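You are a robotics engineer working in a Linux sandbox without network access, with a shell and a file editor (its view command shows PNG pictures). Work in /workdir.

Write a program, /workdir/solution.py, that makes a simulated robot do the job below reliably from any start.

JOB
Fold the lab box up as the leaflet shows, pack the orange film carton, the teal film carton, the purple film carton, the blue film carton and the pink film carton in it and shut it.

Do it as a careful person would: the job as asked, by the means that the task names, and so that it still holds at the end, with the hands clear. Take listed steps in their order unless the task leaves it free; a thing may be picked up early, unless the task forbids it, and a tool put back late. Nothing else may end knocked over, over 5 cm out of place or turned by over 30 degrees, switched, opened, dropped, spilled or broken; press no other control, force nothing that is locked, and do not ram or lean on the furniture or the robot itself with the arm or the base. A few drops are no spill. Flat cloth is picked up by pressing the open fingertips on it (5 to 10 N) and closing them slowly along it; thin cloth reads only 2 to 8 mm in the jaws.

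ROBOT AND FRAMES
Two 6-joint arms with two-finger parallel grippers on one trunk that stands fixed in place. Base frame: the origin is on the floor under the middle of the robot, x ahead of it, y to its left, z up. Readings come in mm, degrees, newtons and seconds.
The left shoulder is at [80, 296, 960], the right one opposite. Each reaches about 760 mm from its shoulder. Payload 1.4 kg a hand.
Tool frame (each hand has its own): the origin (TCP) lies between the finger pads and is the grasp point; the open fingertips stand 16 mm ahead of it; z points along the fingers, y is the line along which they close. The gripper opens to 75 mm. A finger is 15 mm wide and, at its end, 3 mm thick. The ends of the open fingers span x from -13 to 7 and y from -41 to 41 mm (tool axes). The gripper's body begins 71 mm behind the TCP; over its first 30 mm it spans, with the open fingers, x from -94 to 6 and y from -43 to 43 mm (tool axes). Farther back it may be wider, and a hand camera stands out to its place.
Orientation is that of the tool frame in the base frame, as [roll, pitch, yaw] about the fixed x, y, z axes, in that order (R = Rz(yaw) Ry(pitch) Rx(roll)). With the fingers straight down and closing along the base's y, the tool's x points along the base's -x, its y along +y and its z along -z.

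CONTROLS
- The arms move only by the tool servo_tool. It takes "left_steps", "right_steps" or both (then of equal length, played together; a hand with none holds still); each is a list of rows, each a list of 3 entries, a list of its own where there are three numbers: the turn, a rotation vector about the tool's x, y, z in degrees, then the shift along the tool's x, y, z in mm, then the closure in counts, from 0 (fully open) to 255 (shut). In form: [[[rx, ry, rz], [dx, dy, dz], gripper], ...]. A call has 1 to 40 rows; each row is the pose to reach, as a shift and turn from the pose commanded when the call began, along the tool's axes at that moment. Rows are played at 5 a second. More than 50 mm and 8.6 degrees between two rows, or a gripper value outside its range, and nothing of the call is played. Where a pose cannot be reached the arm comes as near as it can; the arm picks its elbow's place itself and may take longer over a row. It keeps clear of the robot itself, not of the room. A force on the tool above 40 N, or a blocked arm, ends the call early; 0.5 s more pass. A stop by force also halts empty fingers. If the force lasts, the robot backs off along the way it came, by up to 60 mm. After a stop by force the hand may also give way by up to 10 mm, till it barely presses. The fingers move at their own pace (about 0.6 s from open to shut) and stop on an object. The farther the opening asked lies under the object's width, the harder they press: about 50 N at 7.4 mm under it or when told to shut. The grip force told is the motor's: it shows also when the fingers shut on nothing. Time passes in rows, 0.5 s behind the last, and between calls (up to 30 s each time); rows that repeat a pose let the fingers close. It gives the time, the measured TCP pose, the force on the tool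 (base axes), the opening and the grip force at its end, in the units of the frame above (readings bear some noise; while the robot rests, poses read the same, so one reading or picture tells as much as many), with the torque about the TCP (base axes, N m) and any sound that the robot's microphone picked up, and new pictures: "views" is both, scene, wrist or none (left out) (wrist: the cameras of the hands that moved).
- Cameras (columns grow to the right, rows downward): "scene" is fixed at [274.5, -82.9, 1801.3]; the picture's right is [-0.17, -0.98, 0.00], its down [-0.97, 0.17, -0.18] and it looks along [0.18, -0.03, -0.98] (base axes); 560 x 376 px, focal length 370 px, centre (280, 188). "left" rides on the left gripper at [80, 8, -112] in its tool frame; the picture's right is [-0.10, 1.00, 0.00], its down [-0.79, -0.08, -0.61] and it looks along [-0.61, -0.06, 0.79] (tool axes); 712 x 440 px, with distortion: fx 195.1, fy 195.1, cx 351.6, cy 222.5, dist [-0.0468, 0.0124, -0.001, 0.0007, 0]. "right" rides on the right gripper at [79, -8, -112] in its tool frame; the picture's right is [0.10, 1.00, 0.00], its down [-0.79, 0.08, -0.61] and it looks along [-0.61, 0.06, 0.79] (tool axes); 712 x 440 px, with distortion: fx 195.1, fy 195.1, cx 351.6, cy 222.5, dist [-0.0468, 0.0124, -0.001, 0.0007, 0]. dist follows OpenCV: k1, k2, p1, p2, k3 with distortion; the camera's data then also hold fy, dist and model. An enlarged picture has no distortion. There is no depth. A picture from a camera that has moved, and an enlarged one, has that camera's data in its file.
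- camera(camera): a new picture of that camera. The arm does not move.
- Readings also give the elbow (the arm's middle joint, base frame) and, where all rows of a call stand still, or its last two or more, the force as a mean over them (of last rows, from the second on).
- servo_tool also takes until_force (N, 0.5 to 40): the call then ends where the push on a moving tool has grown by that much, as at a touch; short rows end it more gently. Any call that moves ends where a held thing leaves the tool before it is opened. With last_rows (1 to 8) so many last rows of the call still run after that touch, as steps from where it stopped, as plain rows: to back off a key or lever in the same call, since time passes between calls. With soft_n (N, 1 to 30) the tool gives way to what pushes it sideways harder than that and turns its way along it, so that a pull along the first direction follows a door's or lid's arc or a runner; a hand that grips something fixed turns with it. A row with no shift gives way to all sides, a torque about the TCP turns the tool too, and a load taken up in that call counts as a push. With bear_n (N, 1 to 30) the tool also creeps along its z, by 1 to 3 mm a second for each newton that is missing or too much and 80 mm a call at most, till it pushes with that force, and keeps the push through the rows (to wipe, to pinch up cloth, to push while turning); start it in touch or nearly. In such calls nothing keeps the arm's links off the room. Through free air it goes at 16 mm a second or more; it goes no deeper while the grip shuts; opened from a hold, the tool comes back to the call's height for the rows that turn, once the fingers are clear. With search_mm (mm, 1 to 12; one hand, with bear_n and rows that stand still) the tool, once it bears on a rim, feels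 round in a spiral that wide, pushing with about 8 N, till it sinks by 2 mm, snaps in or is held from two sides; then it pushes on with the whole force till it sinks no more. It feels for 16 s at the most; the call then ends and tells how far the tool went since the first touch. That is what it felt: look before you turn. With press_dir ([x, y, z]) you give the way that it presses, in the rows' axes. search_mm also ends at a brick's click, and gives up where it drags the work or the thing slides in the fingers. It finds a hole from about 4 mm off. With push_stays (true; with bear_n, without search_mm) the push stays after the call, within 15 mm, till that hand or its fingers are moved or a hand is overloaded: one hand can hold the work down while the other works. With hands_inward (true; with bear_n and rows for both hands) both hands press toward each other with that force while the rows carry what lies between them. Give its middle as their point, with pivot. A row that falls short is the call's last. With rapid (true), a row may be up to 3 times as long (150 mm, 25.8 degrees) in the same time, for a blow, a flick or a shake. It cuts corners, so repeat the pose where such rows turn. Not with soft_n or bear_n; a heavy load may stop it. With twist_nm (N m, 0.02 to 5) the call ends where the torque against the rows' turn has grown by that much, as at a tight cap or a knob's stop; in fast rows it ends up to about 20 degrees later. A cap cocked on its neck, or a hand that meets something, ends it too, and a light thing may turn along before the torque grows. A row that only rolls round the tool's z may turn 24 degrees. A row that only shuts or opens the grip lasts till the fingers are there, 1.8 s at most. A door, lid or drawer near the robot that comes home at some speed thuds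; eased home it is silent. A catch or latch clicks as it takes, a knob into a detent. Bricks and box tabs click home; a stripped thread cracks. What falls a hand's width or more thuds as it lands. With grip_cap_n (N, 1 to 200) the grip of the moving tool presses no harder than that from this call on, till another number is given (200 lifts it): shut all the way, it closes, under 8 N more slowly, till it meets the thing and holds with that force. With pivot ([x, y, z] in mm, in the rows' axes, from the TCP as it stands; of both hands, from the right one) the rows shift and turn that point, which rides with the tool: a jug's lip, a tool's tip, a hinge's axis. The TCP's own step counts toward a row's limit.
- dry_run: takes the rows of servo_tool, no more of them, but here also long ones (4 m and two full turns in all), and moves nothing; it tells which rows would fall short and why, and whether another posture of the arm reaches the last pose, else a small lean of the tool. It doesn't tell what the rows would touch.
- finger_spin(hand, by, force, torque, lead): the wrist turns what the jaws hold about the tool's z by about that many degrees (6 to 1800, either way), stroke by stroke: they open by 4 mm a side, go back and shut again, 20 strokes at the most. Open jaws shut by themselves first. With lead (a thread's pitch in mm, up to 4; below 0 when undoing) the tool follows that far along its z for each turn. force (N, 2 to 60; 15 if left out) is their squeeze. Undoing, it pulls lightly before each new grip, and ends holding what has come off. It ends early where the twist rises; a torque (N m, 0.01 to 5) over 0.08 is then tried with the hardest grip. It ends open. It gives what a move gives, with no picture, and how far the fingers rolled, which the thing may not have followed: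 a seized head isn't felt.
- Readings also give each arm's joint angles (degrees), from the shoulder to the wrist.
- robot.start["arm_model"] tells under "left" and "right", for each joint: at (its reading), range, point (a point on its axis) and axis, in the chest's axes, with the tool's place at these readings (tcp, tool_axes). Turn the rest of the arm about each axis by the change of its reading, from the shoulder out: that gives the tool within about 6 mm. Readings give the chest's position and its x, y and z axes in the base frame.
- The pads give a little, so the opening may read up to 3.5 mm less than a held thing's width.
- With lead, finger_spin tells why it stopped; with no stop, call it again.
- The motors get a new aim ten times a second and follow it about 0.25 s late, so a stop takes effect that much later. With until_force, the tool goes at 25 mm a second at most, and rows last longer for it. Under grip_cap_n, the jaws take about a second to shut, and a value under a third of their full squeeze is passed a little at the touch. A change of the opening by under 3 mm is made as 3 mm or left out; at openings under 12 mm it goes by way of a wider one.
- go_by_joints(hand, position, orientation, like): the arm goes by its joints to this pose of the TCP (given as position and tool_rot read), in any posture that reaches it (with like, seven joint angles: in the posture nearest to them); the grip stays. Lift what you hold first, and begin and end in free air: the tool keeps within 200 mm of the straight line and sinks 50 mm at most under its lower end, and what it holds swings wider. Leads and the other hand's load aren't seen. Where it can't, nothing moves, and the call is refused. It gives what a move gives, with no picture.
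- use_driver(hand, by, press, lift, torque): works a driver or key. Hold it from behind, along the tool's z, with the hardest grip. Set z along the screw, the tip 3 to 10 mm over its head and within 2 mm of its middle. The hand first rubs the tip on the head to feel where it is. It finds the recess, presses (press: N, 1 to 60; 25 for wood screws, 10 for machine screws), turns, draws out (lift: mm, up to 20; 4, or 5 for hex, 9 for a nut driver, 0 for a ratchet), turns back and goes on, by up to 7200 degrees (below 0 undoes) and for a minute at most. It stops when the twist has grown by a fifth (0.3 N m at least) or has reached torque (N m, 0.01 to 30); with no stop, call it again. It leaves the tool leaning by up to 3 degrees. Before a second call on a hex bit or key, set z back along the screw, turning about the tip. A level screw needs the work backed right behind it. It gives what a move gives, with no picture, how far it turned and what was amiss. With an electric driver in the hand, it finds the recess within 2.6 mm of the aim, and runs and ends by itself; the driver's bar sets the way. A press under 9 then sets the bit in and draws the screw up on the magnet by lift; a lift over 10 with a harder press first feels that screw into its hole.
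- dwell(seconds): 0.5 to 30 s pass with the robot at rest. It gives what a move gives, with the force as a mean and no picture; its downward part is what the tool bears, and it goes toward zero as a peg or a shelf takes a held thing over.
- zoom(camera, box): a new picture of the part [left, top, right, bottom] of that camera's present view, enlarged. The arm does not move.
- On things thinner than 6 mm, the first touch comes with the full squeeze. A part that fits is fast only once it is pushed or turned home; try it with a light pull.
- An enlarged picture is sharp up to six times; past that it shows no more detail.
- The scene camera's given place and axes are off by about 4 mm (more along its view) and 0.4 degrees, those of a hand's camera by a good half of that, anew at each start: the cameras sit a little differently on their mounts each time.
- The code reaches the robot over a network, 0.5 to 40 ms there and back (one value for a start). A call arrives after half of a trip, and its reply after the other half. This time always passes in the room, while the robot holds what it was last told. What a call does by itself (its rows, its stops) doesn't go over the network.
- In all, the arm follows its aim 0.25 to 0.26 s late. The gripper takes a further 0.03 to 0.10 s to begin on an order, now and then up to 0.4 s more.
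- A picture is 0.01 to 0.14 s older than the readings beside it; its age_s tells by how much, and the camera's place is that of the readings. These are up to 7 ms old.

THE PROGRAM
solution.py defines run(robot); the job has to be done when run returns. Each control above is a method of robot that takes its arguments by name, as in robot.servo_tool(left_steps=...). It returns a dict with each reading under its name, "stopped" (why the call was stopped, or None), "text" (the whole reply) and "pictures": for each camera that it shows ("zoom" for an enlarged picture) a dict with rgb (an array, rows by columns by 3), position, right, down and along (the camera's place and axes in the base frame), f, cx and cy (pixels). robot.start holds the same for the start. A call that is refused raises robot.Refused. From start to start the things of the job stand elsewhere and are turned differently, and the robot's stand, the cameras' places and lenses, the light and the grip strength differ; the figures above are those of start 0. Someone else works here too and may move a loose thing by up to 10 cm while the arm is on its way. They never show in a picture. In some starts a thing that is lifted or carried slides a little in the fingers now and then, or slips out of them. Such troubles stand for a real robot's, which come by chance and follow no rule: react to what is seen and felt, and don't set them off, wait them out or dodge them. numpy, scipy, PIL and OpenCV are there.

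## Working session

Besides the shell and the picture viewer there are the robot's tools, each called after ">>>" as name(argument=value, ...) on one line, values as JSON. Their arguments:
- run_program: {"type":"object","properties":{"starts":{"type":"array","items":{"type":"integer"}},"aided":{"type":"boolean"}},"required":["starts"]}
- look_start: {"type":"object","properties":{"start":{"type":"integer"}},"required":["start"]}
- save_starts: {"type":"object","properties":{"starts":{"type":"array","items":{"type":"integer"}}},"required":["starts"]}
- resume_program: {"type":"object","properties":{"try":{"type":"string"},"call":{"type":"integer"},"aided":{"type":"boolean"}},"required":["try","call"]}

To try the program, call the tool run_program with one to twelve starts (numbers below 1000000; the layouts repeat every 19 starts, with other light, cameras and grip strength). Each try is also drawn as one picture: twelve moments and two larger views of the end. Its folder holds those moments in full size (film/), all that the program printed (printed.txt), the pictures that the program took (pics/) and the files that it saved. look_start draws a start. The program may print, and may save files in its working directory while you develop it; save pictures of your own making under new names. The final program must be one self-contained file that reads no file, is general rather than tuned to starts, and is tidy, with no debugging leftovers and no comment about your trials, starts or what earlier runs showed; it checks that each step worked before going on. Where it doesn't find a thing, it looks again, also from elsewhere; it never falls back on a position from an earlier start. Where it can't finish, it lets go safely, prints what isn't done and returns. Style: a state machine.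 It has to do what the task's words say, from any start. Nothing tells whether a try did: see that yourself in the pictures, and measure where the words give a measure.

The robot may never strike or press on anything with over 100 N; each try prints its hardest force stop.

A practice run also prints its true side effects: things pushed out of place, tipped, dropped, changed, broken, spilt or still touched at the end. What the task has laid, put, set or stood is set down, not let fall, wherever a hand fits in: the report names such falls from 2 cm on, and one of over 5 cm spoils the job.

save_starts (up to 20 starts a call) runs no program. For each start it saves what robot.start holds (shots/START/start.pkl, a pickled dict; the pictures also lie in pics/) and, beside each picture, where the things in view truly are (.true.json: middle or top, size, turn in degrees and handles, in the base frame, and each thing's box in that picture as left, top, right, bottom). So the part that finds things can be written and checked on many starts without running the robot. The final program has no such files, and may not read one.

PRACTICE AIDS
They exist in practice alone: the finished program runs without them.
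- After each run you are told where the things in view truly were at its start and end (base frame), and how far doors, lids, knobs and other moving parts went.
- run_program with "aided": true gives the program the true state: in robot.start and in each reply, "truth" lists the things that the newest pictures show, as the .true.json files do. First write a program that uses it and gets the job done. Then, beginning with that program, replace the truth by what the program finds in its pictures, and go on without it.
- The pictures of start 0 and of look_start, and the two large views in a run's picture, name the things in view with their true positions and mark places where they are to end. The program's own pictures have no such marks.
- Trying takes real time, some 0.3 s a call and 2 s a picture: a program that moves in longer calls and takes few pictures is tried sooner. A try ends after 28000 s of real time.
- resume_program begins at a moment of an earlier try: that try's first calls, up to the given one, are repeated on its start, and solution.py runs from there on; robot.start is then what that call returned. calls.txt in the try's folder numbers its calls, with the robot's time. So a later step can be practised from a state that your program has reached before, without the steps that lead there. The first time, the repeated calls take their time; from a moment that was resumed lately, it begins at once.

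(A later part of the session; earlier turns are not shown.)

```bash
cd /workdir && cat src/f_motion.py src/g_sight.py
```

```text
# ---------------------------------------------------------------- moving the soft arms

STIFFNESS = np.array([80, 80, 80, 10, 10, 10.0])          # N m per radian
STICTION = np.array([0.42, 1.05, 0.78, 0.6, 0.62, 0.6])   # degrees by which a joint trails its command
SAG = np.array([0, 0.17, 0.11, 0.03, 0, 0])
TIP, TIP_EDGE = (0, 0, 16), (7, 0, 16)   # on the tool: the middle of the fingers' ends, and their edge by the camera
WIDEST = 75


class Trouble(Exception):
    """A step did not go as it should."""


def tilt(hand, lean=0.0, yaw=0.0, pitch=0.0):
    """A turn from straight down, mirrored for the right hand. A lean points the fingers towards
    the other hand's side, a pitch points them ahead."""
    return rot("y", -pitch) @ rot("x", -lean * SIDE[hand]) @ rot("z", yaw * SIDE[hand])


class Aim:
    """Where a hand is to be: its point `at` on `place` of a frame, turned from straight down by `turn`,
    with the fingers at `opening` and that point pushing with `force`."""

    def __init__(self, frame, place, turn, opening, at=TIP, force=(0, 0, 0)):
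        rotation = frame[:3, :3] @ turn @ DOWN
        self.at, self.opening = np.array(at, float), opening
        self.pose = pose(rotation, apply(frame, place) - rotation @ self.at)
        self.force = frame[:3, :3] @ np.array(force, float)

    @staticmethod
    def of(T, opening, at=TIP, force=(0, 0, 0)):
        return Aim(np.eye(4), apply(T, at), T[:3, :3] @ DOWN, opening, at, force)

    def rows_from(self, start, pace):
        way = np.linalg.norm(apply(self.pose, self.at) - apply(start.pose, self.at))
        turn = np.linalg.norm(turn_of(start.pose[:3, :3].T @ self.pose[:3, :3]))
        push = np.abs(self.force - start.force) / (1.5, 1.5, 6)
        return int(np.ceil(max(1, way / pace, turn / min(pace / 2, 8), *push) - 0.01))

    def part_from(self, start, s):
        pivot = shift(*self.at)
        T = blend(start.pose @ pivot, self.pose @ pivot, s) @ inverse(pivot)
        return Aim.of(T, self.opening, (1 - s) * start.at + s * self.at, (1 - s) * start.force + s * self.force)


class Arm:
    def __init__(self, hand, reply):
        self.hand = hand
        self.error = NO_ERROR
        self.heading = np.zeros(6)   # the way each joint last went
        self.read(reply)
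        self.forget_command()
        self.mount = inverse(self.reading) @ Picture(reply["pictures"][hand]).place

    def read(self, reply):
        def get(name):
            return reply[f"{self.hand}_{name}"]
        self.reading = pose(Rotation.from_euler("xyz", get("tool_rot"), degrees=True).as_matrix(), get("position"))
        self.joints = np.delete(get("joint angles"), 2)
        self.joints = self.joints + droop(self.hand, self.joints)
        self.opening, self.grip, self.force = get("opening"), get("grip_force"), np.array(get("contact_force"))

    @property
    def pose(self):
        return forward(self.hand, self.joints, self.error)

    def reaches(self, T, margin=3):
        return joints_for(self.hand, T, self.error)[1] > margin

    def raised(self, T, height):
        """A pose lifted till the fingertips are that high over the table, and drawn in till the arm reaches it."""
        T = shift(0, 0, max(TABLE + height - apply(T, TIP)[2], 0)) @ T
        inward = unit((arm_base(self.hand) - T[:3, 3]) * (1, 1, 0))
        poses = (shift(*(inward * way)) @ T for way in range(0, 200, 4))
        return next((U for U in poses if self.reaches(U, 2)), T)

    def forget_command(self):
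        self.command, self.aim = self.reading, Aim.of(self.pose, self.opening)

    def commands(self, aims):
        """The poses to command so that friction, sag and load leave the hand at these aims."""
        last = self.joints
        for aim in aims:
            q = joints_for(self.hand, aim.pose, self.error)[0]
            self.heading = np.clip(self.heading + (q - last) / 0.03, -1, 1)
            T, points, axes = chain(self.hand, q)
            torque = np.cross(axes, apply(T, aim.at) - points) @ aim.force / 1000
            lead = STICTION * self.heading - SAG - droop(self.hand, q) + np.degrees(torque / STIFFNESS)
            last = q
            yield forward(self.hand, np.clip(q + lead, JOINT_RANGE[:, 0] + 1.5, JOINT_RANGE[:, 1] - 1.5))


class Rig:
    """The robot's controls, in terms of aims."""

    def __init__(self, robot):
        self.robot, self.clicks = robot, 0
        self.arms = {hand: Arm(hand, robot.start) for hand in HANDS}

    def call(self, control, **arguments):
        try:
            reply = getattr(self.robot, control)(**arguments)
        except self.robot.Refused as refusal:
            raise Trouble(f"{control} was refused: {refusal}")
        if "left_position" in reply:
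            self.clicks += sum(line.count("click") for line in reply["text"].splitlines() if line.startswith("heard"))
            for arm in self.arms.values():
                arm.read(reply)
        return reply

    def jump(self, hand, T):
        """Go through free air by the joints. This also sets the commanded pose, which drifts, anew."""
        angles = Rotation.from_matrix(T[:3, :3]).as_euler("xyz", degrees=True)
        reply = self.call("go_by_joints", hand=hand, position=T[:3, 3].tolist(), orientation=angles.tolist())
        self.arms[hand].forget_command()
        if reply["stopped"]:
            raise Trouble(reply["stopped"])
        self.arms[hand].command = T

    def travel(self, hand, aim, height=90):
        """Rise to a height over the table, swing across and come down on an aim in free air."""
        arm = self.arms[hand]
        start, end = (arm.raised(a.pose, height) for a in (arm.aim, aim))
        first, last = (joints_for(hand, T, arm.error)[0] for T in (start, end))
        count = int(np.linalg.norm(last - first) / 6) + 2
        swing = [forward(hand, q, arm.error) for q in np.linspace(first, last, count)]
        if arm.aim.force.any():
            self.move(hand, Aim.of(arm.aim.pose, arm.aim.opening))
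        self.move(hand, Aim.of(start, arm.aim.opening), *[Aim.of(T, aim.opening) for T in swing[1:]], aim, pace=30)
        self.jump(hand, arm.command)
        arm.aim = aim

    def rest(self, hand, height=90):
        aim = Aim(np.eye(4), (320, 300 * SIDE[hand], TABLE + 190), np.eye(3), 40)
        if not np.allclose(aim.pose, self.arms[hand].aim.pose, atol=0.5):
            self.travel(hand, aim, height)

    def set_jaws(self, hand, opening, rows=4, **options):
        aim = self.arms[hand].aim
        self.move(hand, *[Aim.of(aim.pose, opening, aim.at, aim.force)] * rows, **options)

    def move(self, hand, *aims, pace=25, **options):
        self.move_together({hand: aims}, pace, **options)

    def persist(self, hand, aims, pace=4, **options):
        """A panel that snaps away from a finger stops both arms; then both take their work up again."""
        other = other_hand(hand)
        holding = self.arms[other].aim
        try:
            self.move(hand, *aims, pace=pace, **options)
        except Trouble:
            self.move_together({hand: aims[-1:], other: [holding]}, pace=4)

    def move_together(self, paths, pace=25, **options):
        """Lead hands through equally many aims, by at most `pace` mm a row."""
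        dense, last = {hand: [] for hand in paths}, {hand: self.arms[hand].aim for hand in paths}
        for aims in zip(*paths.values()):
            count = max(aim.rows_from(last[hand], pace) for hand, aim in zip(paths, aims))
            for hand, aim in zip(paths, aims):
                dense[hand] += [aim.part_from(last[hand], (k + 1) / count) for k in range(count)]
                last[hand] = aim
        poses = {hand: [self.arms[hand].command, *self.arms[hand].commands(dense[hand])] for hand in paths}
        rows = []
        for k, aims in enumerate(zip(*dense.values())):
            steps = [inverse(p[k]) @ p[k + 1] for p in poses.values()]
            count = 1 + int(max(max(np.linalg.norm(D[:3, 3]) / 48, np.linalg.norm(turn_of(D[:3, :3])) / 8.4)
                                for D in steps))
            rows += [{hand: (blend(poses[hand][k], poses[hand][k + 1], (i + 1) / count), aim)
                      for hand, aim in zip(paths, aims)} for i in range(count)]
        for first in range(0, len(rows), 40):
            self.play(rows[first:first + 40], options)

    def play(self, rows, options):
        steps = {}
        for hand in rows[0]:
            origin = inverse(self.arms[hand].command)
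            steps[hand + "_steps"] = [
                [turn_of((origin @ T)[:3, :3]).tolist(), (origin @ T)[:3, 3].tolist(),
                 int(np.clip(round(255 * (1 - aim.opening / WIDEST)), 0, 255))]
                for T, aim in (row[hand] for row in rows)]
        reply = self.call("servo_tool", **steps, **options)
        for hand, (T, aim) in rows[-1].items():
            self.arms[hand].command, self.arms[hand].aim = T, aim
        if reply["stopped"]:
            for arm in self.arms.values():
                arm.forget_command()
            raise Trouble(reply["stopped"])
        for hand, (T, aim) in rows[-1].items():
            if f"{hand} hand out of reach" in reply["text"]:
                self.arms[hand].forget_command()
                if distance(self.arms[hand].pose, aim.pose) > 20:
                    raise Trouble("a pose was out of reach")

    def wait(self, seconds):
        self.call("dwell", seconds=seconds)

    def picture(self, camera):
        return Picture(self.call("camera", camera=camera)["pictures"][camera])


# ---------------------------------------------------------------- top views of the table

CELL = 4.0
GRID = np.dstack(np.broadcast_arrays(*np.meshgrid(np.arange(100, 760, CELL), np.arange(-520, 560, CELL)), TABLE))


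def top_view(view, state):
    """For each cell of the table's grid: its pixel in a view, and whether the view shows it."""
    camera = view.camera(state)
    pixels = view.picture.project(apply(inverse(camera), GRID))
    shown = view.picture.holds(pixels) & (unit(GRID - camera[:3, 3])[..., 2] < -0.3)
    shown[shown] = first_hit(view.hands(state), camera[:3, 3], GRID[shown]) > 1
    return pixels, shown


def footprint(shapes, corner=GRID[0, 0], size=GRID.shape[:2]):
    """The cells under the convex hulls of sets of points."""
    cells = np.zeros(size, np.uint8)
    for points in shapes:
        cv2.fillConvexPoly(cells, cv2.convexHull(np.int32(np.round((np.array(points)[:, :2] - corner[:2]) / CELL))), 1)
    return cells > 0


def widened(cells, margin):
    return cv2.distanceTransform(np.uint8(~cells), cv2.DIST_L2, 5) <= margin / CELL


def seek_box(view, state, yaws):
    """x, y and yaw at which the box best covers the warm colours of a top view."""
    pixels, shown = top_view(view, state)
    warmth, eye = sample(view.features[..., 0].copy(), pixels), view.camera(state)[:3, 3]
    card = np.float32(shown * (np.clip((warmth - np.percentile(warmth[shown], 25)) / 0.12, 0, 1) - 0.5))
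    found, trial = [], state.copy()
    for yaw in yaws:
        trial[PLACE][2] = yaw
        shadows = [eye + (corners - eye) * (TABLE - eye[2]) / np.minimum(corners[:, 2:] - eye[2], -20)
                   for corners in panel_corners(trial)]
        shape = footprint(shadows, state[PLACE] - 100 * CELL, (201, 201))
        pattern = np.float32(shape - 2.0 * (widened(shape, 24) & ~widened(shape, 5)))
        match = cv2.filter2D(card, -1, pattern, borderType=cv2.BORDER_CONSTANT)
        found.append((match.max(), *GRID.reshape(-1, 3)[match.argmax(), :2], yaw))
    return max(found)[1:]


class TableMap:
    """Where the table's top is free, and points on what else stands there, such as the boards at its back."""

    BOARD_SLOPE = np.tan(np.radians(62))

    def __init__(self, views, blank, cartons):
        """`blank` and `cartons` list the corners of what is known to lie on the table."""
        contrast, count = np.zeros((2, *GRID.shape[:2]))
        solids = np.array([solid(corners, 9) for corners in cartons])
        for view, state in views:
            pixels, shown = top_view(view, state)
            shown[shown] = first_hit(solids, view.camera(state)[:3, 3], GRID[shown]) > 1
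            shown = ~widened(~shown | footprint(blank), 12)
            light = np.log(sample(cv2.GaussianBlur(view.picture.rgb, (0, 0), 0.8), pixels) + 8)
            contrast += shown * cv2.morphologyEx(light, cv2.MORPH_GRADIENT, np.ones((3, 3))).max(-1)
            count += shown
        self.seen, self.edges = count > 0, contrast > 0.11 * count
        x, y = GRID[..., 0], GRID[..., 1]
        rightmost = np.vstack(cartons)[:, 1].min()
        off_right, off_near = self.past_line(-y, x - 500, 250, -rightmost - 15), self.past_line(-x, y, 300, -300)
        off = (y < rightmost if off_right is None else off_right > 0) | (x < 250 if off_near is None else off_near > 0)
        self.top, heights = ~off, np.zeros_like(x)
        for middle in range(-300, 450, 60):
            past = self.past_line(x, y - middle, 120, 530)
            if past is not None:
                board = (past > 0) & (np.abs(y - middle) < 120)
                gap = widened(footprint(cartons) & (past > 5 * CELL), 20).any(1)
                foot = binary_opening((self.edges & (np.abs(past - CELL) < 2 * CELL)).any(1) & ~gap,
                                      np.ones(9))[:, None]
                off, heights = off | board, np.maximum(heights, board * foot * (past - CELL) * self.BOARD_SLOPE)
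        clutter = (contrast > 0.4 * count + 0.2) & ~widened(off, 20) & ~widened(footprint(blank + cartons), 35)
        self.free = ~widened(off, 6) & ~widened(clutter, 24) & ~widened(~self.seen & (y > 330), 10) & (x > 245)
        heights = np.maximum(heights, 70 * ~widened(~clutter, 12))
        self.obstacles = np.dstack([x, y, TABLE + heights])[::2, ::2][((heights > 0) & (heights < 330))[::2, ::2]]

    def past_line(self, outward, along, span, start):
        """How far each cell lies past the first straight edge that runs across `outward`; None without one."""
        lines = []
        for slope in np.linspace(-0.12, 0.12, 17):
            past = outward + slope * along - start
            cells = self.seen & (np.abs(along) < span) & (past > 0)
            steps = np.int32(past[cells] / CELL)
            shares = np.bincount(steps, self.edges[cells]) / np.maximum(np.bincount(steps), span / CELL)
            lines += [(step - 10 * shares[step], slope, step) for step in np.flatnonzero(shares > 0.75)]
        if not lines:
            return None
        _, slope, step = min(lines)
        return outward + slope * along - start - step * CELL


# ---------------------------------------------------------------- keeping track of the box

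PLAY_SPREAD = np.array([0.15, 0.15, 0.2, 0.4, 0.4, 0.4])


def usual_errors(hand):
    """Mean and covariance of an arm's lasting errors. They turn the hand by some degrees,
    but at the arm's home they hardly shift it."""
    T, points, axes = chain(hand, joints_for(hand, pose(DOWN, (350, 300 * SIDE[hand], 950)))[0])
    mixing = np.eye(9)
    mixing[6:, :6] = -np.radians(np.cross(axes, T[:3, 3] - points)).T
    mixing = mixing * (0.5, 0.5, 0.7, 3, 3, 3, 2, 1.5, 2.5)
    return np.array([0, -1, 0.7, -0.6, 0, 0, 3, 0, 0]), mixing @ mixing.T


class Sight:
    """What is known of the box and of the arms' errors: a Kalman filter on the hand cameras' pictures."""

    def __init__(self, rig):
        self.rig = rig
        self.state = np.zeros(ANGLES.stop)
        spreads = np.r_[NO_ERROR, PLAY_SPREAD, NO_ERROR, PLAY_SPREAD, 99, 99, 30, [0.05] * len(PANELS)]
        self.covariance = np.diag(spreads ** 2)
        for hand, part in OFFSET.items():
            self.state[part], self.covariance[part, part] = usual_errors(hand)
        self.postures = {hand: arm.joints for hand, arm in rig.arms.items()}

    @property
    def box(self):
        return on_table(*self.state[PLACE])

    @property
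    def angles(self):
        return dict(zip(PANELS, self.state[ANGLES]))

    def doubt(self, part, spread):
        index = np.arange(ANGLES.stop)[part]
        self.covariance[index, index] += np.square(spread)

    def expect(self, angles, spread=3.0):
        for name, angle in angles.items():
            self.state[ANGLE[name]] = angle
            self.covariance[ANGLE[name]] = self.covariance[:, ANGLE[name]] = 0
            self.doubt(ANGLE[name], spread)

    def view(self, hand):
        """Take a picture. What was learnt about the play in another posture fades, and folded creases creep."""
        view = BoxView(self.rig.picture(hand), hand, self.rig.arms)
        joints, play = self.rig.arms[hand].joints, PLAY[hand]
        kept = 0.85 * np.exp(-np.linalg.norm(joints - self.postures[hand]) / 60)
        self.postures[hand] = joints
        self.state[play] *= kept
        self.covariance[play] *= kept
        self.covariance[:, play] *= kept
        self.doubt(play, PLAY_SPREAD * np.sqrt(1 - kept ** 2))
        self.doubt(ANGLES, 1.0 * (np.abs(self.state[ANGLES]) > 8))
        return view

    def fit(self, view, prior, moved, loose):
        """First the panels whose angles are known, then each loose one, then all together."""
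        covariance = self.covariance.copy()
        covariance[PLACE, PLACE] += np.diag([moved, moved, moved / 3]) ** 2
        weight, firm = np.linalg.inv(covariance), ~CARRIES[[PANEL_NAMES.index(name) for name in loose]].any(0)
        unsure = moved > 9 or covariance.diagonal()[OFFSET[view.hand]][:6].max() > 0.6
        state = view.refine(prior, prior, weight, (30, 18) * bool(unsure) + (9, 4.5, 2.5), firm)[0]
        for name, (low, high) in loose.items():
            state = view.sweep(state, name, low, high)
        state, information = view.refine(state, prior, weight, (2.5, 1.5))
        return (*view.agreement(state), state, information)

    def look(self, hand, loose=None, moved=3.0, turned_by=30):
        """Fit the box to a new picture. `loose` gives the range of each crease that was worked on, `moved` how far
        the box may have gone. If it is not about there, it is sought all over the table.
        Returns the view, or None if it does not show the box."""
        view, loose = self.view(hand), loose or {}
        for name, (low, high) in loose.items():
            self.expect({name: (low + high) / 2}, (high - low) / 2)
        fits = [self.fit(view, self.state, moved, loose)]
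        if fits[0][0] < 0.7:
            elsewhere = self.state.copy()
            elsewhere[PLACE] = seek_box(view, elsewhere, elsewhere[PLACE][2] + np.arange(-turned_by, turned_by + 1, 5))
            fits.append(self.fit(view, elsewhere, 60, loose))
        share, count, state, information = max(fits, key=lambda fit: fit[0])
        self.last = view, state
        if share < 0.55 or count < 20:
            return None
        self.state, self.covariance = state, np.linalg.inv(information)
        self.rig.arms[hand].error = state[OFFSET[hand]] + 0.6 * np.r_[state[PLAY[hand]], 0, 0, 0]
        return view

    def redone(self, view, state):
        """An earlier fit of the box at rest, with the arm's errors changed to agree with the box's known place."""
        camera = self.box @ inverse(on_table(*state[PLACE])) @ view.camera(state)
        state = self.state.copy()
        state[PLAY[view.hand]] = (joints_for(view.hand, camera @ inverse(view.mount), state[OFFSET[view.hand]])[0]
                                  - view.postures[view.hand][0])
        return state
```

```bash
cd /workdir && cat src/b_model.py src/e_fit.py; cat mk src/dev0.py src/dev1.py src/x2.py; cat tools/pm.py
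```

```text
# ---------------------------------------------------------------- the box
# Box frame: origin on the table under the middle of the floor panel, y towards the front wall,
# z up. "far" is the +x side, "near" the -x side. Outlines are those of the flat blank.

CARD = 3.0
SIDE_X, EAR_Y = 81.5, 73.2   # where the creases of the sides and of the ears run


def mirrored(points):
    return [(-x, y) for x, y in points[::-1]]


def symmetric(points):
    return points + mirrored(points)


def build_panels():
    """name: (parent, point on the crease, crease direction, outline)"""
    inner = [(78, 131.6), (75.3, 176.8), (62.7, 176.8), (59.6, 179.8), (29.4, 179.8), (26.7, 176.8)]
    panels = {
        "floor": (None, (0, 0), (1, 0), symmetric([(81.5, -76.5), (81.5, 76.5)])),
        "front": ("floor", (0, 76.5), (1, 0), symmetric([(82.7, 76.5), (82.7, 124.6)])),
        "rim": ("front", (0, 124.6), (1, 0), symmetric([(78.3, 124.6), (78, 131.6)])),
        "inner": ("rim", (0, 131.6), (1, 0), symmetric(inner)),
        "back": ("floor", (0, -76.5), (-1, 0), symmetric([(81.3, -124.3), (81.3, -76.5)])),
        "lid": ("back", (0, -124.3), (-1, 0), symmetric([(77.3, -267.6), (77.3, -124.3)])),
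        "flap": ("lid", (0, -267.6), (-1, 0), symmetric([(59.8, -306.7), (71.6, -267.6)])),
    }
    side = [(81.5, -73.2), (129.2, -73.2), (129.2, 73.2), (81.5, 73.2)]
    front_ear = [(85, 73.2), (127.1, 73.2), (127.1, 113), (117, 132.5), (85, 132.5)]
    back_ear = [(85, -128.1), (117, -128.1), (127.1, -108.6), (127.1, -73.2), (85, -73.2)]
    wing = [(77.3, -260.3), (116.4, -244.5), (116.4, -174.8), (108.7, -159), (101, -147),
            (91.2, -136.7), (85, -132.5), (77.3, -131)]
    for name, s in (("far", 1), ("near", -1)):
        for part, parent, point, axis, outline in (
                ("side", "floor", (s * SIDE_X, 0), (0, -s), side),
                ("front ear", name + " side", (0, EAR_Y), (1, 0), front_ear),
                ("back ear", name + " side", (0, -EAR_Y), (-1, 0), back_ear),
                ("wing", "lid", (s * 77.3, 0), (0, -s), wing)):
            panels[f"{name} {part}"] = (parent, point, axis, outline if s > 0 else mirrored(outline))
    return panels


PANELS = build_panels()
SLOTS = [[(x, 67.5), (x, 72.2), (x + 36.5, 72.2), (x + 36.5, 67.5)] for x in (-63, 26.5)]


def panel_poses(angles):
    """For each panel, the map from the flat blank to the box folded by these crease angles."""
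    poses = {None: np.eye(4)}
    for name, (parent, point, axis, _) in PANELS.items():
        R, p = turned(np.array([*axis, 0]) * angles.get(name, 0.0)), np.array([*point, CARD / 2])
        poses[name] = poses[parent] @ pose(R, p - R @ p)
    return poses


def outline_edges():
    """Samples along the edges of all panels: point, direction, panel, and the crease it lies on (-1 if cut)."""
    rows = []

    def add(a, b, z, panel, crease):
        a, b = np.array([*a, z], float), np.array([*b, z], float)
        count = int(np.linalg.norm(b - a) / 5 - 0.3)
        rows.extend((a + (b - a) * (k + 1) / (count + 1), unit(b - a), panel, crease) for k in range(count))

    for panel, (name, (_, _, _, outline)) in enumerate(PANELS.items()):
        for i, (a, b) in enumerate(zip(outline, outline[1:] + outline[:1])):
            creases = [k for k, (other, (parent, point, axis, _)) in enumerate(PANELS.items())
                       if parent and name in (other, parent)
                       and np.allclose(np.subtract([a, b], point) @ (axis[1], axis[0]), 0)]
            for z in (0, CARD):
                add(a, b, z, panel, creases[0] if creases else -1)
    for slot in SLOTS:
        for i in (1, 3):
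            add(slot[i], slot[(i + 1) % 4], CARD, 0, -1)
    return tuple(np.array(column) for column in zip(*rows))


def solid(points, grow=0.0):
    """The planes that bound the convex hull of points, repeated to a fixed number."""
    planes = np.unique(ConvexHull(points).equations.round(4), axis=0) - (0, 0, 0, grow)
    return np.resize(planes, (12, 4))


def first_hit(solids, eye, points):
    """How far along each ray from the eye it meets a solid: 1 is at the point, infinity nowhere."""
    planes = np.float32(solids).transpose(1, 0, 2)
    away = (planes[..., :3] @ np.float32(eye) + planes[..., 3])[..., None]
    rate = planes[..., :3] @ np.float32(points - eye).T + np.float32(1e-9)
    at = -away / rate
    enter, leave = np.where(rate < 0, at, 0).max(0), np.where(rate > 0, at, np.inf).min(0)
    return np.where((enter < leave) & (enter > 0), enter, np.inf).min(0)


PANEL_NAMES = list(PANELS)
EDGE_POINT, EDGE_DIRECTION, EDGE_PANEL, EDGE_CREASE = outline_edges()
PANEL_SOLIDS = np.array([solid([(x, y, z) for x, y in p[3] for z in (0, CARD)], -0.25) for p in PANELS.values()])


def carried_by(name):
    """The panels that turn with a crease."""
    return [name] + [n for child, p in PANELS.items() if p[0] == name for n in carried_by(child)]


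CARRIES = np.array([[panel in carried_by(crease) for panel in PANELS] for crease in PANELS])


# ---------------------------------------------------------------- the hand's shape

FINGER = [(x, y, z) for xs, thick, z in (((7, -8), 3.5, 16), ((9, -45), 19, -21), ((10, -94), 32, -66))
          for x in xs for y in (0, thick)]
FINGER_SOLID = solid(FINGER, 2)
PALM_SOLID = solid([(x, y, z) for x in (-94, 14) for y in (-56, 56) for z in (-58, -200)])
CAMERA_SOLID = solid([(x, y, z) for x in (0, 112) for y in (-24, 24) for z in (-100, -145)])


def any_inside(solids, points, margin=0.0):
    return ((solids[..., :3] @ points.T + solids[..., 3:]).max(1) < margin).any()


def hand_solids(T, opening, with_camera):
    fingers = [FINGER_SOLID @ np.diag([1, s, 1, 1]) @ shift(0, -s * opening / 2, 0) for s in (1, -1)]
    return np.array(fingers + [PALM_SOLID] + [CAMERA_SOLID] * with_camera) @ inverse(T)


# ---------------------------------------------------------------- fitting the box to a picture
# One vector holds all that is estimated. For each arm: its lasting errors, and the play of its joints,
# which goes with the posture. For the box: x, y and yaw on the table, and every crease's angle.

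OFFSET = {"left": slice(0, 9), "right": slice(15, 24)}
PLAY = {"left": slice(9, 15), "right": slice(24, 30)}
PLACE = slice(30, 33)
ANGLES = slice(33, 33 + len(PANELS))
ANGLE = {name: ANGLES.start + i for i, name in enumerate(PANELS)}


def on_table(x, y, yaw=0.0):
    return pose(rot("z", yaw), (x, y, TABLE))


def panel_places(state):
    poses = panel_poses(dict(zip(PANELS, state[ANGLES])))
    return on_table(*state[PLACE]) @ np.array([poses[name] for name in PANELS])


def panel_corners(state):
    return [apply(T, [(x, y, 0) for x, y in panel[3]]) for T, panel in zip(panel_places(state), PANELS.values())]


def edge_points(state):
    T = panel_places(state)[EDGE_PANEL]
    return np.einsum("nij,nj->ni", T[:, :3, :3], EDGE_POINT) + T[:, :3, 3]


class BoxView:
    """A hand camera's picture, compared with the edges that a state would show in it."""

    def __init__(self, picture, hand, arms):
        self.picture, self.hand, self.mount = picture, hand, arms[hand].mount
        self.postures = {name: (arm.joints, arm.opening) for name, arm in arms.items()}
        rgb = cv2.GaussianBlur(picture.rgb, (0, 0), 0.5)
        light = rgb.sum(-1) + 20
        self.features = np.dstack([(rgb[..., 0] - rgb[..., 2]) / light, np.log(light)])

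    def tool(self, state, hand):
        return chain(hand, self.postures[hand][0] + state[PLAY[hand]], state[OFFSET[hand]])

    def camera(self, state):
        return self.tool(state, self.hand)[0] @ self.mount

    def hands(self, state):
        return np.vstack([hand_solids(self.tool(state, hand)[0], self.postures[hand][1], hand != self.hand)
                          for hand in HANDS])

    def locate(self, state, chosen):
        """Points, pixels, pixel steps along a millimetre, and unit normals of the chosen edge samples."""
        T, into = panel_places(state)[EDGE_PANEL[chosen]], inverse(self.camera(state))
        points = np.einsum("nij,nj->ni", T[:, :3, :3], EDGE_POINT[chosen]) + T[:, :3, 3]
        onward = points + np.einsum("nij,nj->ni", T[:, :3, :3], EDGE_DIRECTION[chosen])
        pixels = self.picture.project(apply(into, points))
        along = self.picture.project(apply(into, onward)) - pixels
        return points, pixels, along, unit(along[:, ::-1] * (1, -1) + 1e-9)

    def visible(self, state, panels=None):
        """The edge samples in sight, and for each the side on which the box ends there (0 within it)."""
        folded = (EDGE_CREASE < 0) | (state[ANGLES][EDGE_CREASE] > 20)
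        chosen = np.flatnonzero(folded if panels is None else folded & panels[EDGE_PANEL])
        points, pixels, along, normals = self.locate(state, chosen)
        camera = self.camera(state)
        eye, box = camera[:3, 3], PANEL_SOLIDS @ np.linalg.inv(panel_places(state))
        keep = np.flatnonzero(self.picture.holds(pixels) & (np.linalg.norm(along, axis=1) > 0.2))
        keep = keep[first_hit(np.vstack([box, self.hands(state)]), eye, points[keep]) > 1]
        points = points[keep]
        aside = normals[keep] @ camera[:3, :2].T * ((points - eye) @ camera[:3, 2:3]) * 0.5 / self.picture.focal[0]
        ahead, behind = (np.isinf(first_hit(box, eye, points + k * aside))
                         & np.isinf(first_hit(box, eye, points + 6 * k * aside))
                         for k in (1, -1))
        return chosen[keep], ahead.astype(int) - behind

    def strength(self, state, edges, offsets, span=0.75):
        """From 0 to 1, how much the picture looks like each edge at these offsets across it."""
        chosen, outward = edges
        _, pixels, along, normals = self.locate(state, chosen)
        across = pixels[:, None] + np.r_[offsets - span, offsets + span][:, None] * normals[:, None]
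        values = sum(sample(self.features, across + k * along[:, None]) for k in (-2.7, -0.9, 0.9, 2.7)) / 4
        change = values[:, :len(offsets)] - values[:, len(offsets):]
        colour, light = np.maximum(change[..., 0] * outward[:, None], 0) / 0.03, np.abs(change[..., 1]) / 0.09
        contrast = np.where(outward[:, None] != 0, colour, light) ** 2
        return contrast / (1 + contrast)

    def shares(self, state, chosen):
        """Edge samples that fall on one another in the picture share one vote."""
        _, pixels, along, normals = self.locate(state, chosen)
        apart, spacing = pixels[:, None] - pixels, np.maximum(5 * np.linalg.norm(along, axis=1, keepdims=True), 4)
        across, lengthwise = (np.abs(apart @ axes[..., None])[..., 0] for axes in (normals, unit(along)))
        return 1 / (np.clip(1.5 - across / 1.5, 0, 1) * np.clip(1 - lengthwise / spacing, 0, 1)).sum(1)

    def score(self, state):
        edges = self.visible(state)
        if len(edges[0]) == 0:
            return 0.0
        return (self.strength(state, edges, np.array([-0.4, 0.4])).mean(1) - 0.25) @ self.shares(state, edges[0])

    def agreement(self, state):
        """The share of the box's outline that the picture bears out, and the number of samples on it."""
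        chosen, outward = self.visible(state)
        outline = chosen[outward != 0], outward[outward != 0]
        if len(outline[0]) == 0:
            return 0.0, 0
        return (self.strength(state, outline, np.zeros(1), span=1.6) > 0.5).mean(), len(outline[0])

    def slopes(self, state, chosen):
        """How far each sample moves across its edge, in pixels, for each unit of the state."""
        points, pixels, _, normals = self.locate(state, chosen)
        into, panels = inverse(self.camera(state)), panel_places(state)
        per_mm = np.column_stack([((self.picture.project(apply(into, points + step)) - pixels) * normals).sum(1)
                                  for step in 0.1 * np.eye(3)]) * 10

        def per_degree(centres, axes):
            return np.radians(np.cross(points, per_mm) @ axes.T - per_mm @ np.cross(axes, centres).T)

        centres = np.array([apply(T, (*p[1], CARD / 2)) for T, p in zip(panels, PANELS.values())])
        axes = np.array([T[:3, :2] @ p[2] for T, p in zip(panels, PANELS.values())])
        slopes = np.zeros((len(chosen), len(state)))
        slopes[:, PLAY[self.hand]] = -per_degree(*self.tool(state, self.hand)[1:])
        slopes[:, OFFSET[self.hand]] = np.column_stack([slopes[:, PLAY[self.hand]], -per_mm])
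        slopes[:, PLACE] = np.column_stack([per_mm[:, :2], per_degree(centres[:1], np.eye(3)[2:])])
        slopes[:, ANGLES] = per_degree(centres, axes) * CARRIES[:, EDGE_PANEL[chosen]].T
        return slopes

    def refine(self, state, prior, weight, reaches, panels=None):
        """Draw the state onto the picture's edges, sought within ever shorter reaches (pixels).
        `weight` is the inverse covariance of the `prior`; the result's is returned with it."""
        information = weight
        for reach in reaches:
            chosen, outward = self.visible(state, panels)
            if reach > 3:
                chosen, outward = chosen[outward != 0], outward[outward != 0]
            offsets = np.linspace(-1.5 * reach, 1.5 * reach, int(3 * reach) + 9)
            for _ in range(2 if len(chosen) else 0):
                strength = self.strength(state, (chosen, outward), offsets)
                left, middle, right = strength[:, :-2], strength[:, 1:-1], strength[:, 2:]
                peaks = middle * (middle >= np.maximum(left, right)) * np.exp(-0.5 * (offsets[1:-1] / reach) ** 2)
                best = np.arange(len(chosen)), peaks.argmax(1)
                lopsided = (left - right)[best] / (2 * (left - 2 * middle + right)[best] - 1e-6)
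                miss = offsets[1:-1][best[1]] + np.clip(lopsided, -0.5, 0.5) * (offsets[1] - offsets[0])
                trust = np.clip(peaks[best] - 0.2, 0, None) * np.where(outward != 0, 1.0,
                                                                       0.5) * self.shares(state, chosen)
                slopes, step = self.slopes(state, chosen), np.zeros(len(state))
                for tolerance in (reach, reach / 2, reach / 4 + 0.2, reach / 8 + 0.4):
                    weighted = slopes.T * trust / (1 + ((miss - slopes @ step) / tolerance) ** 2) ** 2
                    information = weight + weighted @ slopes
                    step = np.linalg.solve(information, weighted @ miss + weight @ (prior - state))
                state = state + step
        return state, information

    def sweep(self, state, name, low, high):
        """The state with one crease at the angle that fits the picture best."""
        trials = np.repeat([state], int((high - low) / (1 if name in ("back", "lid") else 2)) + 1, axis=0)
        trials[:, ANGLE[name]] = np.linspace(low, high, len(trials))
        return max(trials, key=self.score)
#!/bin/bash
# ./mk 'STOP="x";FROM="074_start5@100"' [extra.py]
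cd /workdir; cat src/[a-z]_*.py src/dev0.py src/dev1.py > solution.py; echo "$1" >> solution.py; [ -n "$2" ] && cat src/$2.py >> solution.py; python3 -m py_compile solution.py

import pickle, time, sys, os, traceback, copy
np.set_printoptions(precision=1,suppress=True,linewidth=200)
LOG=open('log.txt','w');VERB=0;STOP=FROM=None;FATAL=True;PICKS=30
def log(*a): print(*a,file=LOG,flush=True)
NAMES={'left side':'far side','right side':'near side','front wall':'front','wall top':'rim','inner wall':'inner','back wall':'back','lid flap':'flap','lid':'lid','left lid wing':'far wing','right lid wing':'near wing','left front ear':'far front ear','right front ear':'near front ear','left back ear':'far back ear','right back ear':'near back ear'}
def ab(n): return n if ' ' not in n else ''.join(w[0] for w in n.split()).upper()
class Spy:
    def __init__(s,robot): s.r=robot;s.start=robot.start;s.Refused=robot.Refused;s.n=0;s.t=0;s.ang={};s.things={};s.seen=[];s.G=np.eye(4);s.note(robot.start)
    def note(s,r):
        s.t=r.get('time_s',s.t)
        if r.get('truth'): s.seen=[NAMES[t['name'][8:]] for t in r['truth'] if t['name'][8:] in NAMES]
        for t in r.get('truth',[]):
            s.things[t['name']]=t
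            if t['name'][8:] in NAMES: s.ang[NAMES[t['name'][8:]]]=t['now']
    def true(s,n):
        t=s.things.get(n if n=='lab box' else n+' film carton')
        return np.eye(4) if t is None else s.G@pose(rot('z',t['yaw']-180),t['centre'][:2]+[t['foot_top_z'][0]])
    def __getattr__(s,f):
        def call(**k):
            r=getattr(s.r,f)(**k);s.n+=1;s.note(r)
            for l in r['text'].split('\n'):
                if not l.startswith(('stops so','time','left_','right_','chest','left joints','right joints')) and f not in('camera','zoom','dry_run'): log('  TEXT',s.n,l.replace('the commanded pose is now the measured one','CPM').replace(', approached as far as the arm can','')[:170],where())
            return r
        return call
def where(tb=None): return '>'.join(f.name for f in (tb or traceback.extract_stack()) if f.name not in('_run_module_as_main','_run_code','_run_module_code','run_path','run','<module>','<genexpr>','move_together','play','call','w','where','<lambda>','main','move','dplay'))[-70:]
def brief(T,p=360): return np.r_[T[:3,3],wrap(yaw_of(T),p)].round().astype(int)
def wrapm(cls,name,after=None,before=None):
    f=getattr(cls,name)
    def w(self,*a,**k):
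        if before: before(self,*a,**k)
        r=f(self,*a,**k)
        if after: after(self,r,*a,**k)
        return r
    setattr(cls,name,w)
def flat(o):
    if isinstance(o,(Job,Rig,Sight,Folder,Packer,Arm,Aim,TableMap)): return ('OBJ',type(o).__name__,{k:flat(v) for k,v in vars(o).items() if k not in('robot','last') and not(k in('rig','sight') and not isinstance(o,Job))})
    return {k:flat(v) for k,v in o.items()} if isinstance(o,dict) else o
def unflat(o):
    if isinstance(o,tuple) and len(o)==3 and isinstance(o[0],str) and o[0]=='OBJ':
        c=globals()[o[1]];x=c.__new__(c);vars(x).update({k:unflat(v) for k,v in o[2].items()});return x
    return {k:unflat(v) for k,v in o.items()} if isinstance(o,dict) else o
def save(tag,say=1):
    pickle.dump((flat(JOB),{k:v for k,v in vars(S).items() if k not in('r','start','Refused')},tag),open('st_%d.pkl'%S.n,'wb'));tag and say and log('#',tag,S.n,'t=%d'%S.t)
def restore(f,robot):
    global S,JOB
    j,s,tag=pickle.load(open(f,'rb'));S=Spy(robot);vars(S).update(s);JOB=unflat(j);JOB.rig.robot=S
    for o in(JOB.sight,JOB.folder,JOB.packer): o.rig=JOB.rig
    JOB.folder.sight=JOB.packer.sight=JOB.sight;return tag
class Halt(Exception): pass
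def overlay(view,state,k=2):
    im=cv2.resize(np.clip(255*(view.picture.rgb/np.percentile(view.picture.rgb,98))**.7,0,255).astype(np.uint8),None,fx=k,fy=k,interpolation=cv2.INTER_CUBIC)
    e=view.visible(state)
    if len(e[0]):
        u=view.locate(state,e[0])[1];g=view.strength(state,e,np.array([0.]))[:,0]
        for p,o,v in zip(u,e[1],g): cv2.circle(im,tuple(np.int32(((p+.5)*k-.5)*8)),7,((0,255,0) if o else (0,200,255)) if v>.4 else ((255,0,0) if o else (0,0,255)),-1,cv2.LINE_AA,3)
    return im
def packpic(p): return {**vars(p),'rgb':cv2.imencode('.png',p.rgb.astype(np.uint8))[1]}
def loadpic(d): p=Picture.__new__(Picture);vars(p).update(d);p.rgb=np.float32(cv2.imdecode(p.rgb,1));return p
def load_look(f):
    import types
    d=pickle.load(open(f,'rb'))
    return BoxView(loadpic(d['p']),d['hand'],{h:types.SimpleNamespace(joints=q,opening=o,mount=d['mount']) for h,(q,o) in d['postures'].items()}),d
def instrument():
    pre={}
    def b(self,hand,*a,**k): pre.update(prior=self.state.copy(),cov=self.covariance.copy(),old=dict(self.postures),args=(a,k))
    def a(self,ok,hand,loose=None,*a,**k):
        view,state=self.last;loose=loose or {}
        pickle.dump(dict(pre,pic=0,p=packpic(view.picture),hand=hand,mount=view.mount,postures=view.postures,state=state,ang=dict(S.ang),seen=S.seen,things=S.things,G=S.G,where=where()),open('look_%d.pkl'%S.n,'wb'))
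        g,n=view.agreement(state);d=brief(inverse(S.true('lab box'))@on_table(*state[PLACE]))[[0,1,3]]*bool(S.things)
        bad=['%s %.0f/%s'%(ab(k),state[ANGLE[k]],'%.0f'%S.ang[k] if k in S.seen else '?') for k in PANELS if k in loose or k in S.seen and abs(state[ANGLE[k]]-S.ang[k])>6 and k not in('rim','inner')]
        if VERB or bad or g<.7 or not ok or (abs(d).max()>6 and 'survey' not in where()): log('  look',S.n,hand[0],'' if ok else 'NO','%.2f'%g,n,d if abs(d).max()>3 else '',*bad)
    wrapm(Sight,'look',a,b)
    def enter(name):
        def f(self):
            if name=='clear_space' and S.things and np.allclose(S.G,np.eye(4)): log(' box',(brief(self.sight.box)-brief(S.true('lab box')))[[0,1,3]],*[(brief(T)-brief(S.true(n)))[:2] for n,T in self.packer.cartons.items()]);S.G=shift(0,0,1e-3)
            save(name) if name!=pre.get('st') else save(name,0);pre['st']=name
            if name==STOP: raise Halt
        return f
    for n in 'clear_space place_blank fold_sides fold_ears roll_front_wall square_back_ears crease_lid raise_back_wall pack shut check_lid'.split(): wrapm(Job,n,None,enter(n))
    def tr(self):
        e=sys.exc_info()[1];log('TROUBLE',S.n,e,where(traceback.extract_tb(e.__traceback__)) if e else '')
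        if FATAL: raise Halt
    wrapm(Job,'withdraw',None,tr)
    wrapm(Folder,'lay_over',None,lambda s,n,t:log(' lay',ab(n),round(t)))
    wrapm(Folder,'swing_ear',None,lambda s,n,t:log(' ear',ab(n),round(t)))
    wrapm(Packer,'pick',lambda s,r,n,g:not r and log('  -> no','%.1f'%s.rig.arms[g.hand].opening),lambda s,n,g:log(' pick',S.n,n,g.hand[0],'cost',g.cost,brief(s.cartons[n])))
    wrapm(Packer,'pull',lambda s,r,n,*a:log('  ->',brief(s.cartons[n],180),brief(S.true(n),180)),lambda s,n,h,t,w:log(' drag',S.n,n,brief(s.cartons[n],180),w.round(),'pitch %.0f'%np.degrees(np.arccos(-t[2,2]))))
    def put(s,r,h,n,held,lo,fin):
        if S.things: S.camera(camera=h)
        e=brief(inverse(fin)@S.true(n),180)*bool(S.things)
        if not r or abs(e).max()>6: log('  put',S.n,r,brief(fin),e)
    wrapm(Packer,'put',put)
    def ih(s,r,h,n,held):
        a=s.rig.arms[h];pickle.dump(dict(p=packpic(pre['pic']),mount=a.mount,name=n,held=held,tool=a.pose,true=S.true(n),t=S.things.get(n+' film carton'),opening=a.opening),open('hand_%d.pkl'%S.n,'wb'))
        D=inverse(held)@r;e=brief(inverse(a.pose@r)@S.true(n),180)*bool(S.things)
        if abs(e).max()>7 or abs(D[:3,3]).max()>5 or S.things and S.things[n+' film carton']['tilt']>4: log('  held',S.n,D[:3,3],turn_of(D[:3,:3]).round(),*((brief(inverse(a.pose@r)@S.true(n),180),S.things[n+' film carton']['tilt']) if S.things else ()))
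    def cv(s,r,h):
        a=s.rig.arms[h];pickle.dump(dict(p=packpic(r[0]),camera=r[1],tool=a.pose,opening=a.opening,things=S.things,G=S.G,cartons=s.cartons,where=where(),state=s.sight.state),open('cam_%d.pkl'%S.n,'wb'))
    wrapm(Packer,'camera_view',cv)
    wrapm(Packer,'search',None,lambda s,*n:s.lost and not n and log(' search',*s.lost))
    def sj(s,h,o,rows=4,**k):
        if k.get('grip_cap_n')==8: log(' -> z%.0f,%.0f'%(tip_height(s.arms[h].aim.pose,s.arms[h].opening),(s.arms[h].pose-s.arms[h].aim.pose)[2,3]))
    wrapm(Rig,'set_jaws',None,sj)
    def cap(s,*a):
        pre['picks']=pre.get('picks',0)+1
        if pre['picks']>PICKS: raise Halt
    wrapm(Packer,'approach',None,cap)
    wrapm(Rig,'picture',lambda s,r,c:pre.update(pic=r));wrapm(Packer,'in_hand',ih)
def run(robot):
    global S,JOB
    import glob;instrument()
    try:
        if not FROM: S=Spy(robot);JOB=Job(S);JOB.run()
        else:
            f='/workdir/runs/%s/st_%s.pkl'%tuple(FROM.split('@'));tag=restore(f,robot);JOB.rig.wait(.5);go(tag)
    except Halt: pass
    except Exception as e: log('CRASH',repr(e)[:300],[(f.name,f.lineno) for f in traceback.extract_tb(e.__traceback__)][1:])
    if S.things: S.camera(camera='scene')
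    log('END',S.n,'t=%d'%S.t,*['%s %.0f'%(ab(k),v) for k,v in S.ang.items() if abs(v)>2])
def go(tag): JOB.run(tag)
_S=pickle.load(open('/workdir/view/col.pkl','rb'))[0];_S[1]=(0,-44,0,-110,27);_S[:,4]=np.maximum(_S[:,4],2)
_I=_S[:,0].astype(int);_d=np.flatnonzero(_I==1);_J=np.r_[_I,_I[_d]+1];_X=_S[np.r_[np.arange(len(_I)),_d],1:]
def spheres(h,T,o):
    q=joints_for(h,T)[0];_,P,X=chain(h,q);s=SIDE[h]
    F=[T@np.diag([1,s,1,1.])]+[T@shift(0,k*o/2,0)@np.diag([1,k,1,1.]) for k in(1,-1)]
    z=T[:3,2];x=X[4]*-s;F.append(pose(np.c_[x,np.cross(z,x),z],P[4]))
    z=unit(P[4]-P[3]);F.append(pose(np.c_[x,np.cross(z,x),z],P[4]))
    z=unit(P[3]-P[2]);y=X[3];F.append(pose(np.c_[np.cross(y,z),y,z],P[3]));F=np.array(F)[_J]
    return np.einsum('kij,kj->ki',F[:,:3,:3],_X[:,:3])+F[:,:3,3]
def gap(a,b): return (np.linalg.norm(a[...,:,None,:]-b[...,None,:,:],axis=-1)-_X[:,3][:,None]-_X[:,3]).min()
def bodygap(a):
    k=_J<5;a=a[k];r=_X[k,3]
    return min((np.hypot(np.maximum(a[:,0]-163,0),np.maximum(abs(a[:,2]-841)-21,0))-r).min(),(np.hypot(a[:,0]-60,abs(a[:,1])-300)-60-r)[_J[k]<3].min())
def loaded(h,T,F,at=(0,0,16)):
    q=joints_for(h,T)[0];U,pts,axs=chain(h,q);return forward(h,q+np.degrees(np.cross(axs,apply(U,at)-pts)@np.array(F)/1000/STIFFNESS))
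def lowgap(a): return (a[:,2]-_X[:,3]-740)[(_J==0)|(_J>2)].min()

def check(B,L,R):
    """L,R: lists of (T in box frame, opening, force in box frame)"""
    out=[];S={}
    for h,P in zip(HANDS,(L,R)):
        Ts=[(U,o) for T,o,F in P for U in (B@T,loaded(h,B@T,B[:3,:3]@np.array(F,float)))]
        S[h]=np.array([spheres(h,U,o) for U,o in Ts])
        out+=[h[0],round(min(joints_for(h,U)[1] for U,o in Ts)),round(min(bodygap(a) for a in S[h])),round(min(lowgap(a) for a in S[h][::2]))]
    return out+['gap',round(gap(S['left'][:,None],S['right'][None]))]
_play=Rig.play
def dplay(self,rows,options):
    worst={}
    for row in rows[::2]+rows[-1:]:
        for k in (0,1):
            Ts={h:((row[h][0] if k else row[h][1].pose),row[h][1].opening) if h in row else ((a.command if k else a.pose),a.opening) for h,a in self.arms.items()}
            Sp={h:spheres(h,*Ts[h]) for h in HANDS}
            v={'gap':gap(*Sp.values())-8,'body':min(bodygap(Sp[h]) for h in row)-5,'joint':min(joints_for(h,Ts[h][0],NO_ERROR if k else self.arms[h].error)[1] for h in row)-2,'low':99 if k else min(lowgap(Sp[h]) for h in row)-15}
            for n in v: worst[n]=min(worst.get(n,99),v[n])
    bad={n:round(v) for n,v in worst.items() if v<(-7 if n=='gap' else -1)}
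    if bad: log('  TIGHT',S.n+1,bad,where())
    return _play(self,rows,options)
Rig.play=dplay
def trace(fn,names,hands='l',cam='left'):
    """log after each move inside function fn"""
    def a(rig,r,*a,**k):
        w=where()
        if not any(f in w for f in fn.split()) or 'travel' in w: return
        S.camera(camera=cam);B=inverse(S.true('lab box'));o=[]
        for h in HANDS:
            if h[0] in hands: m=rig.arms[h];o+=[h[0],apply(B@m.aim.pose,m.aim.at).round().astype(int),apply(B@m.pose,m.aim.at).round().astype(int),'o%.0f'%m.opening,m.force.round().astype(int)]
        save(None);log('  ',S.n,[round(S.ang[n]) if n in S.seen else None for n in names],*o,brief(S.true('lab box'))[[0,1,3]])
    wrapm(Rig,'move_together',a)
def go(tag):
    try: JOB.run(tag)
    except Halt: pass
    f=JOB.folder
    for top in (150,156,162): f.lay_over('far wing',top)
import sys,cv2,glob,numpy as np
# pm.py run a b [cols] : montage of program pictures a..b (python slice)
fs=sorted(glob.glob('/workdir/runs/%s/pics/*.png'%sys.argv[1].replace('_','_start')),key=lambda f:int(f.split('/')[-1].split('_')[0]))[int(sys.argv[2]):int(sys.argv[3]) or None]
c=int(sys.argv[4]) if len(sys.argv)>4 else 3;ims=[]
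for f in fs:
    im=cv2.imread(f).astype(float);im=np.uint8(np.clip(255*(im/np.percentile(im,98))**.7,0,255))[40:400,130:580].copy();cv2.putText(im,f.split('/')[-1][:-4],(5,20),0,.6,(0,255,255),2);ims.append(im)
while len(ims)%c: ims.append(ims[0]*0)
cv2.imwrite('/workdir/view/m.png',np.vstack([np.hstack(ims[i:i+c]) for i in range(0,len(ims),c)]))
```

```bash
cd /workdir && ls runs/116_start105 && sed -n 500,555p runs/116_start105/calls.txt | cut -c1-200; ls runs/116_start105/pics/*.png | wc -l; python3 tools/pm.py 116_105 -12 -3
```

```text
calls.txt
film
film.png
pics
printed.txt
solution.py
500 1035.3 s go_by_joints
501 1039.0 s servo_tool
502 1039.7 s go_by_joints
503 1039.7 s camera
504 1041.3 s servo_tool
505 1043.2 s servo_tool
506 1046.0 s servo_tool
507 1046.7 s go_by_joints
508 1046.7 s camera
509 1049.7 s servo_tool
510 1050.4 s go_by_joints
511 1053.9 s servo_tool
512 1055.8 s servo_tool
513 1058.6 s servo_tool
514 1060.3 s servo_tool
515 1062.9 s servo_tool
516 1065.2 s servo_tool
517 1066.3 s servo_tool
518 1068.2 s servo_tool
519 1073.8 s servo_tool
520 1073.8 s camera
521 1079.4 s servo_tool
522 1081.6 s servo_tool
523 1083.7 s servo_tool
524 1085.8 s servo_tool
525 1087.9 s servo_tool
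526 1090.0 s servo_tool
527 1092.2 s servo_tool
528 1094.7 s servo_tool
529 1098.2 s servo_tool
530 1100.3 s servo_tool
531 1102.4 s servo_tool
532 1104.5 s servo_tool
533 1106.7 s servo_tool
534 1108.8 s servo_tool
535 1110.9 s servo_tool
536 1113.4 s servo_tool
537 1116.9 s servo_tool
538 1119.0 s servo_tool
539 1121.2 s servo_tool
540 1123.3 s servo_tool
541 1125.4 s servo_tool
542 1127.5 s servo_tool
543 1129.6 s servo_tool
544 1132.2 s servo_tool
545 1136.5 s servo_tool
546 1140.4 s servo_tool
547 1142.7 s servo_tool
548 1146.8 s servo_tool
549 1147.6 s go_by_joints
550 1147.6 s camera
551 1149.3 s servo_tool
552 1152.3 s servo_tool
553 1153.0 s go_by_joints
554 1154.7 s servo_tool
555 1159.0 s servo_tool
90
```

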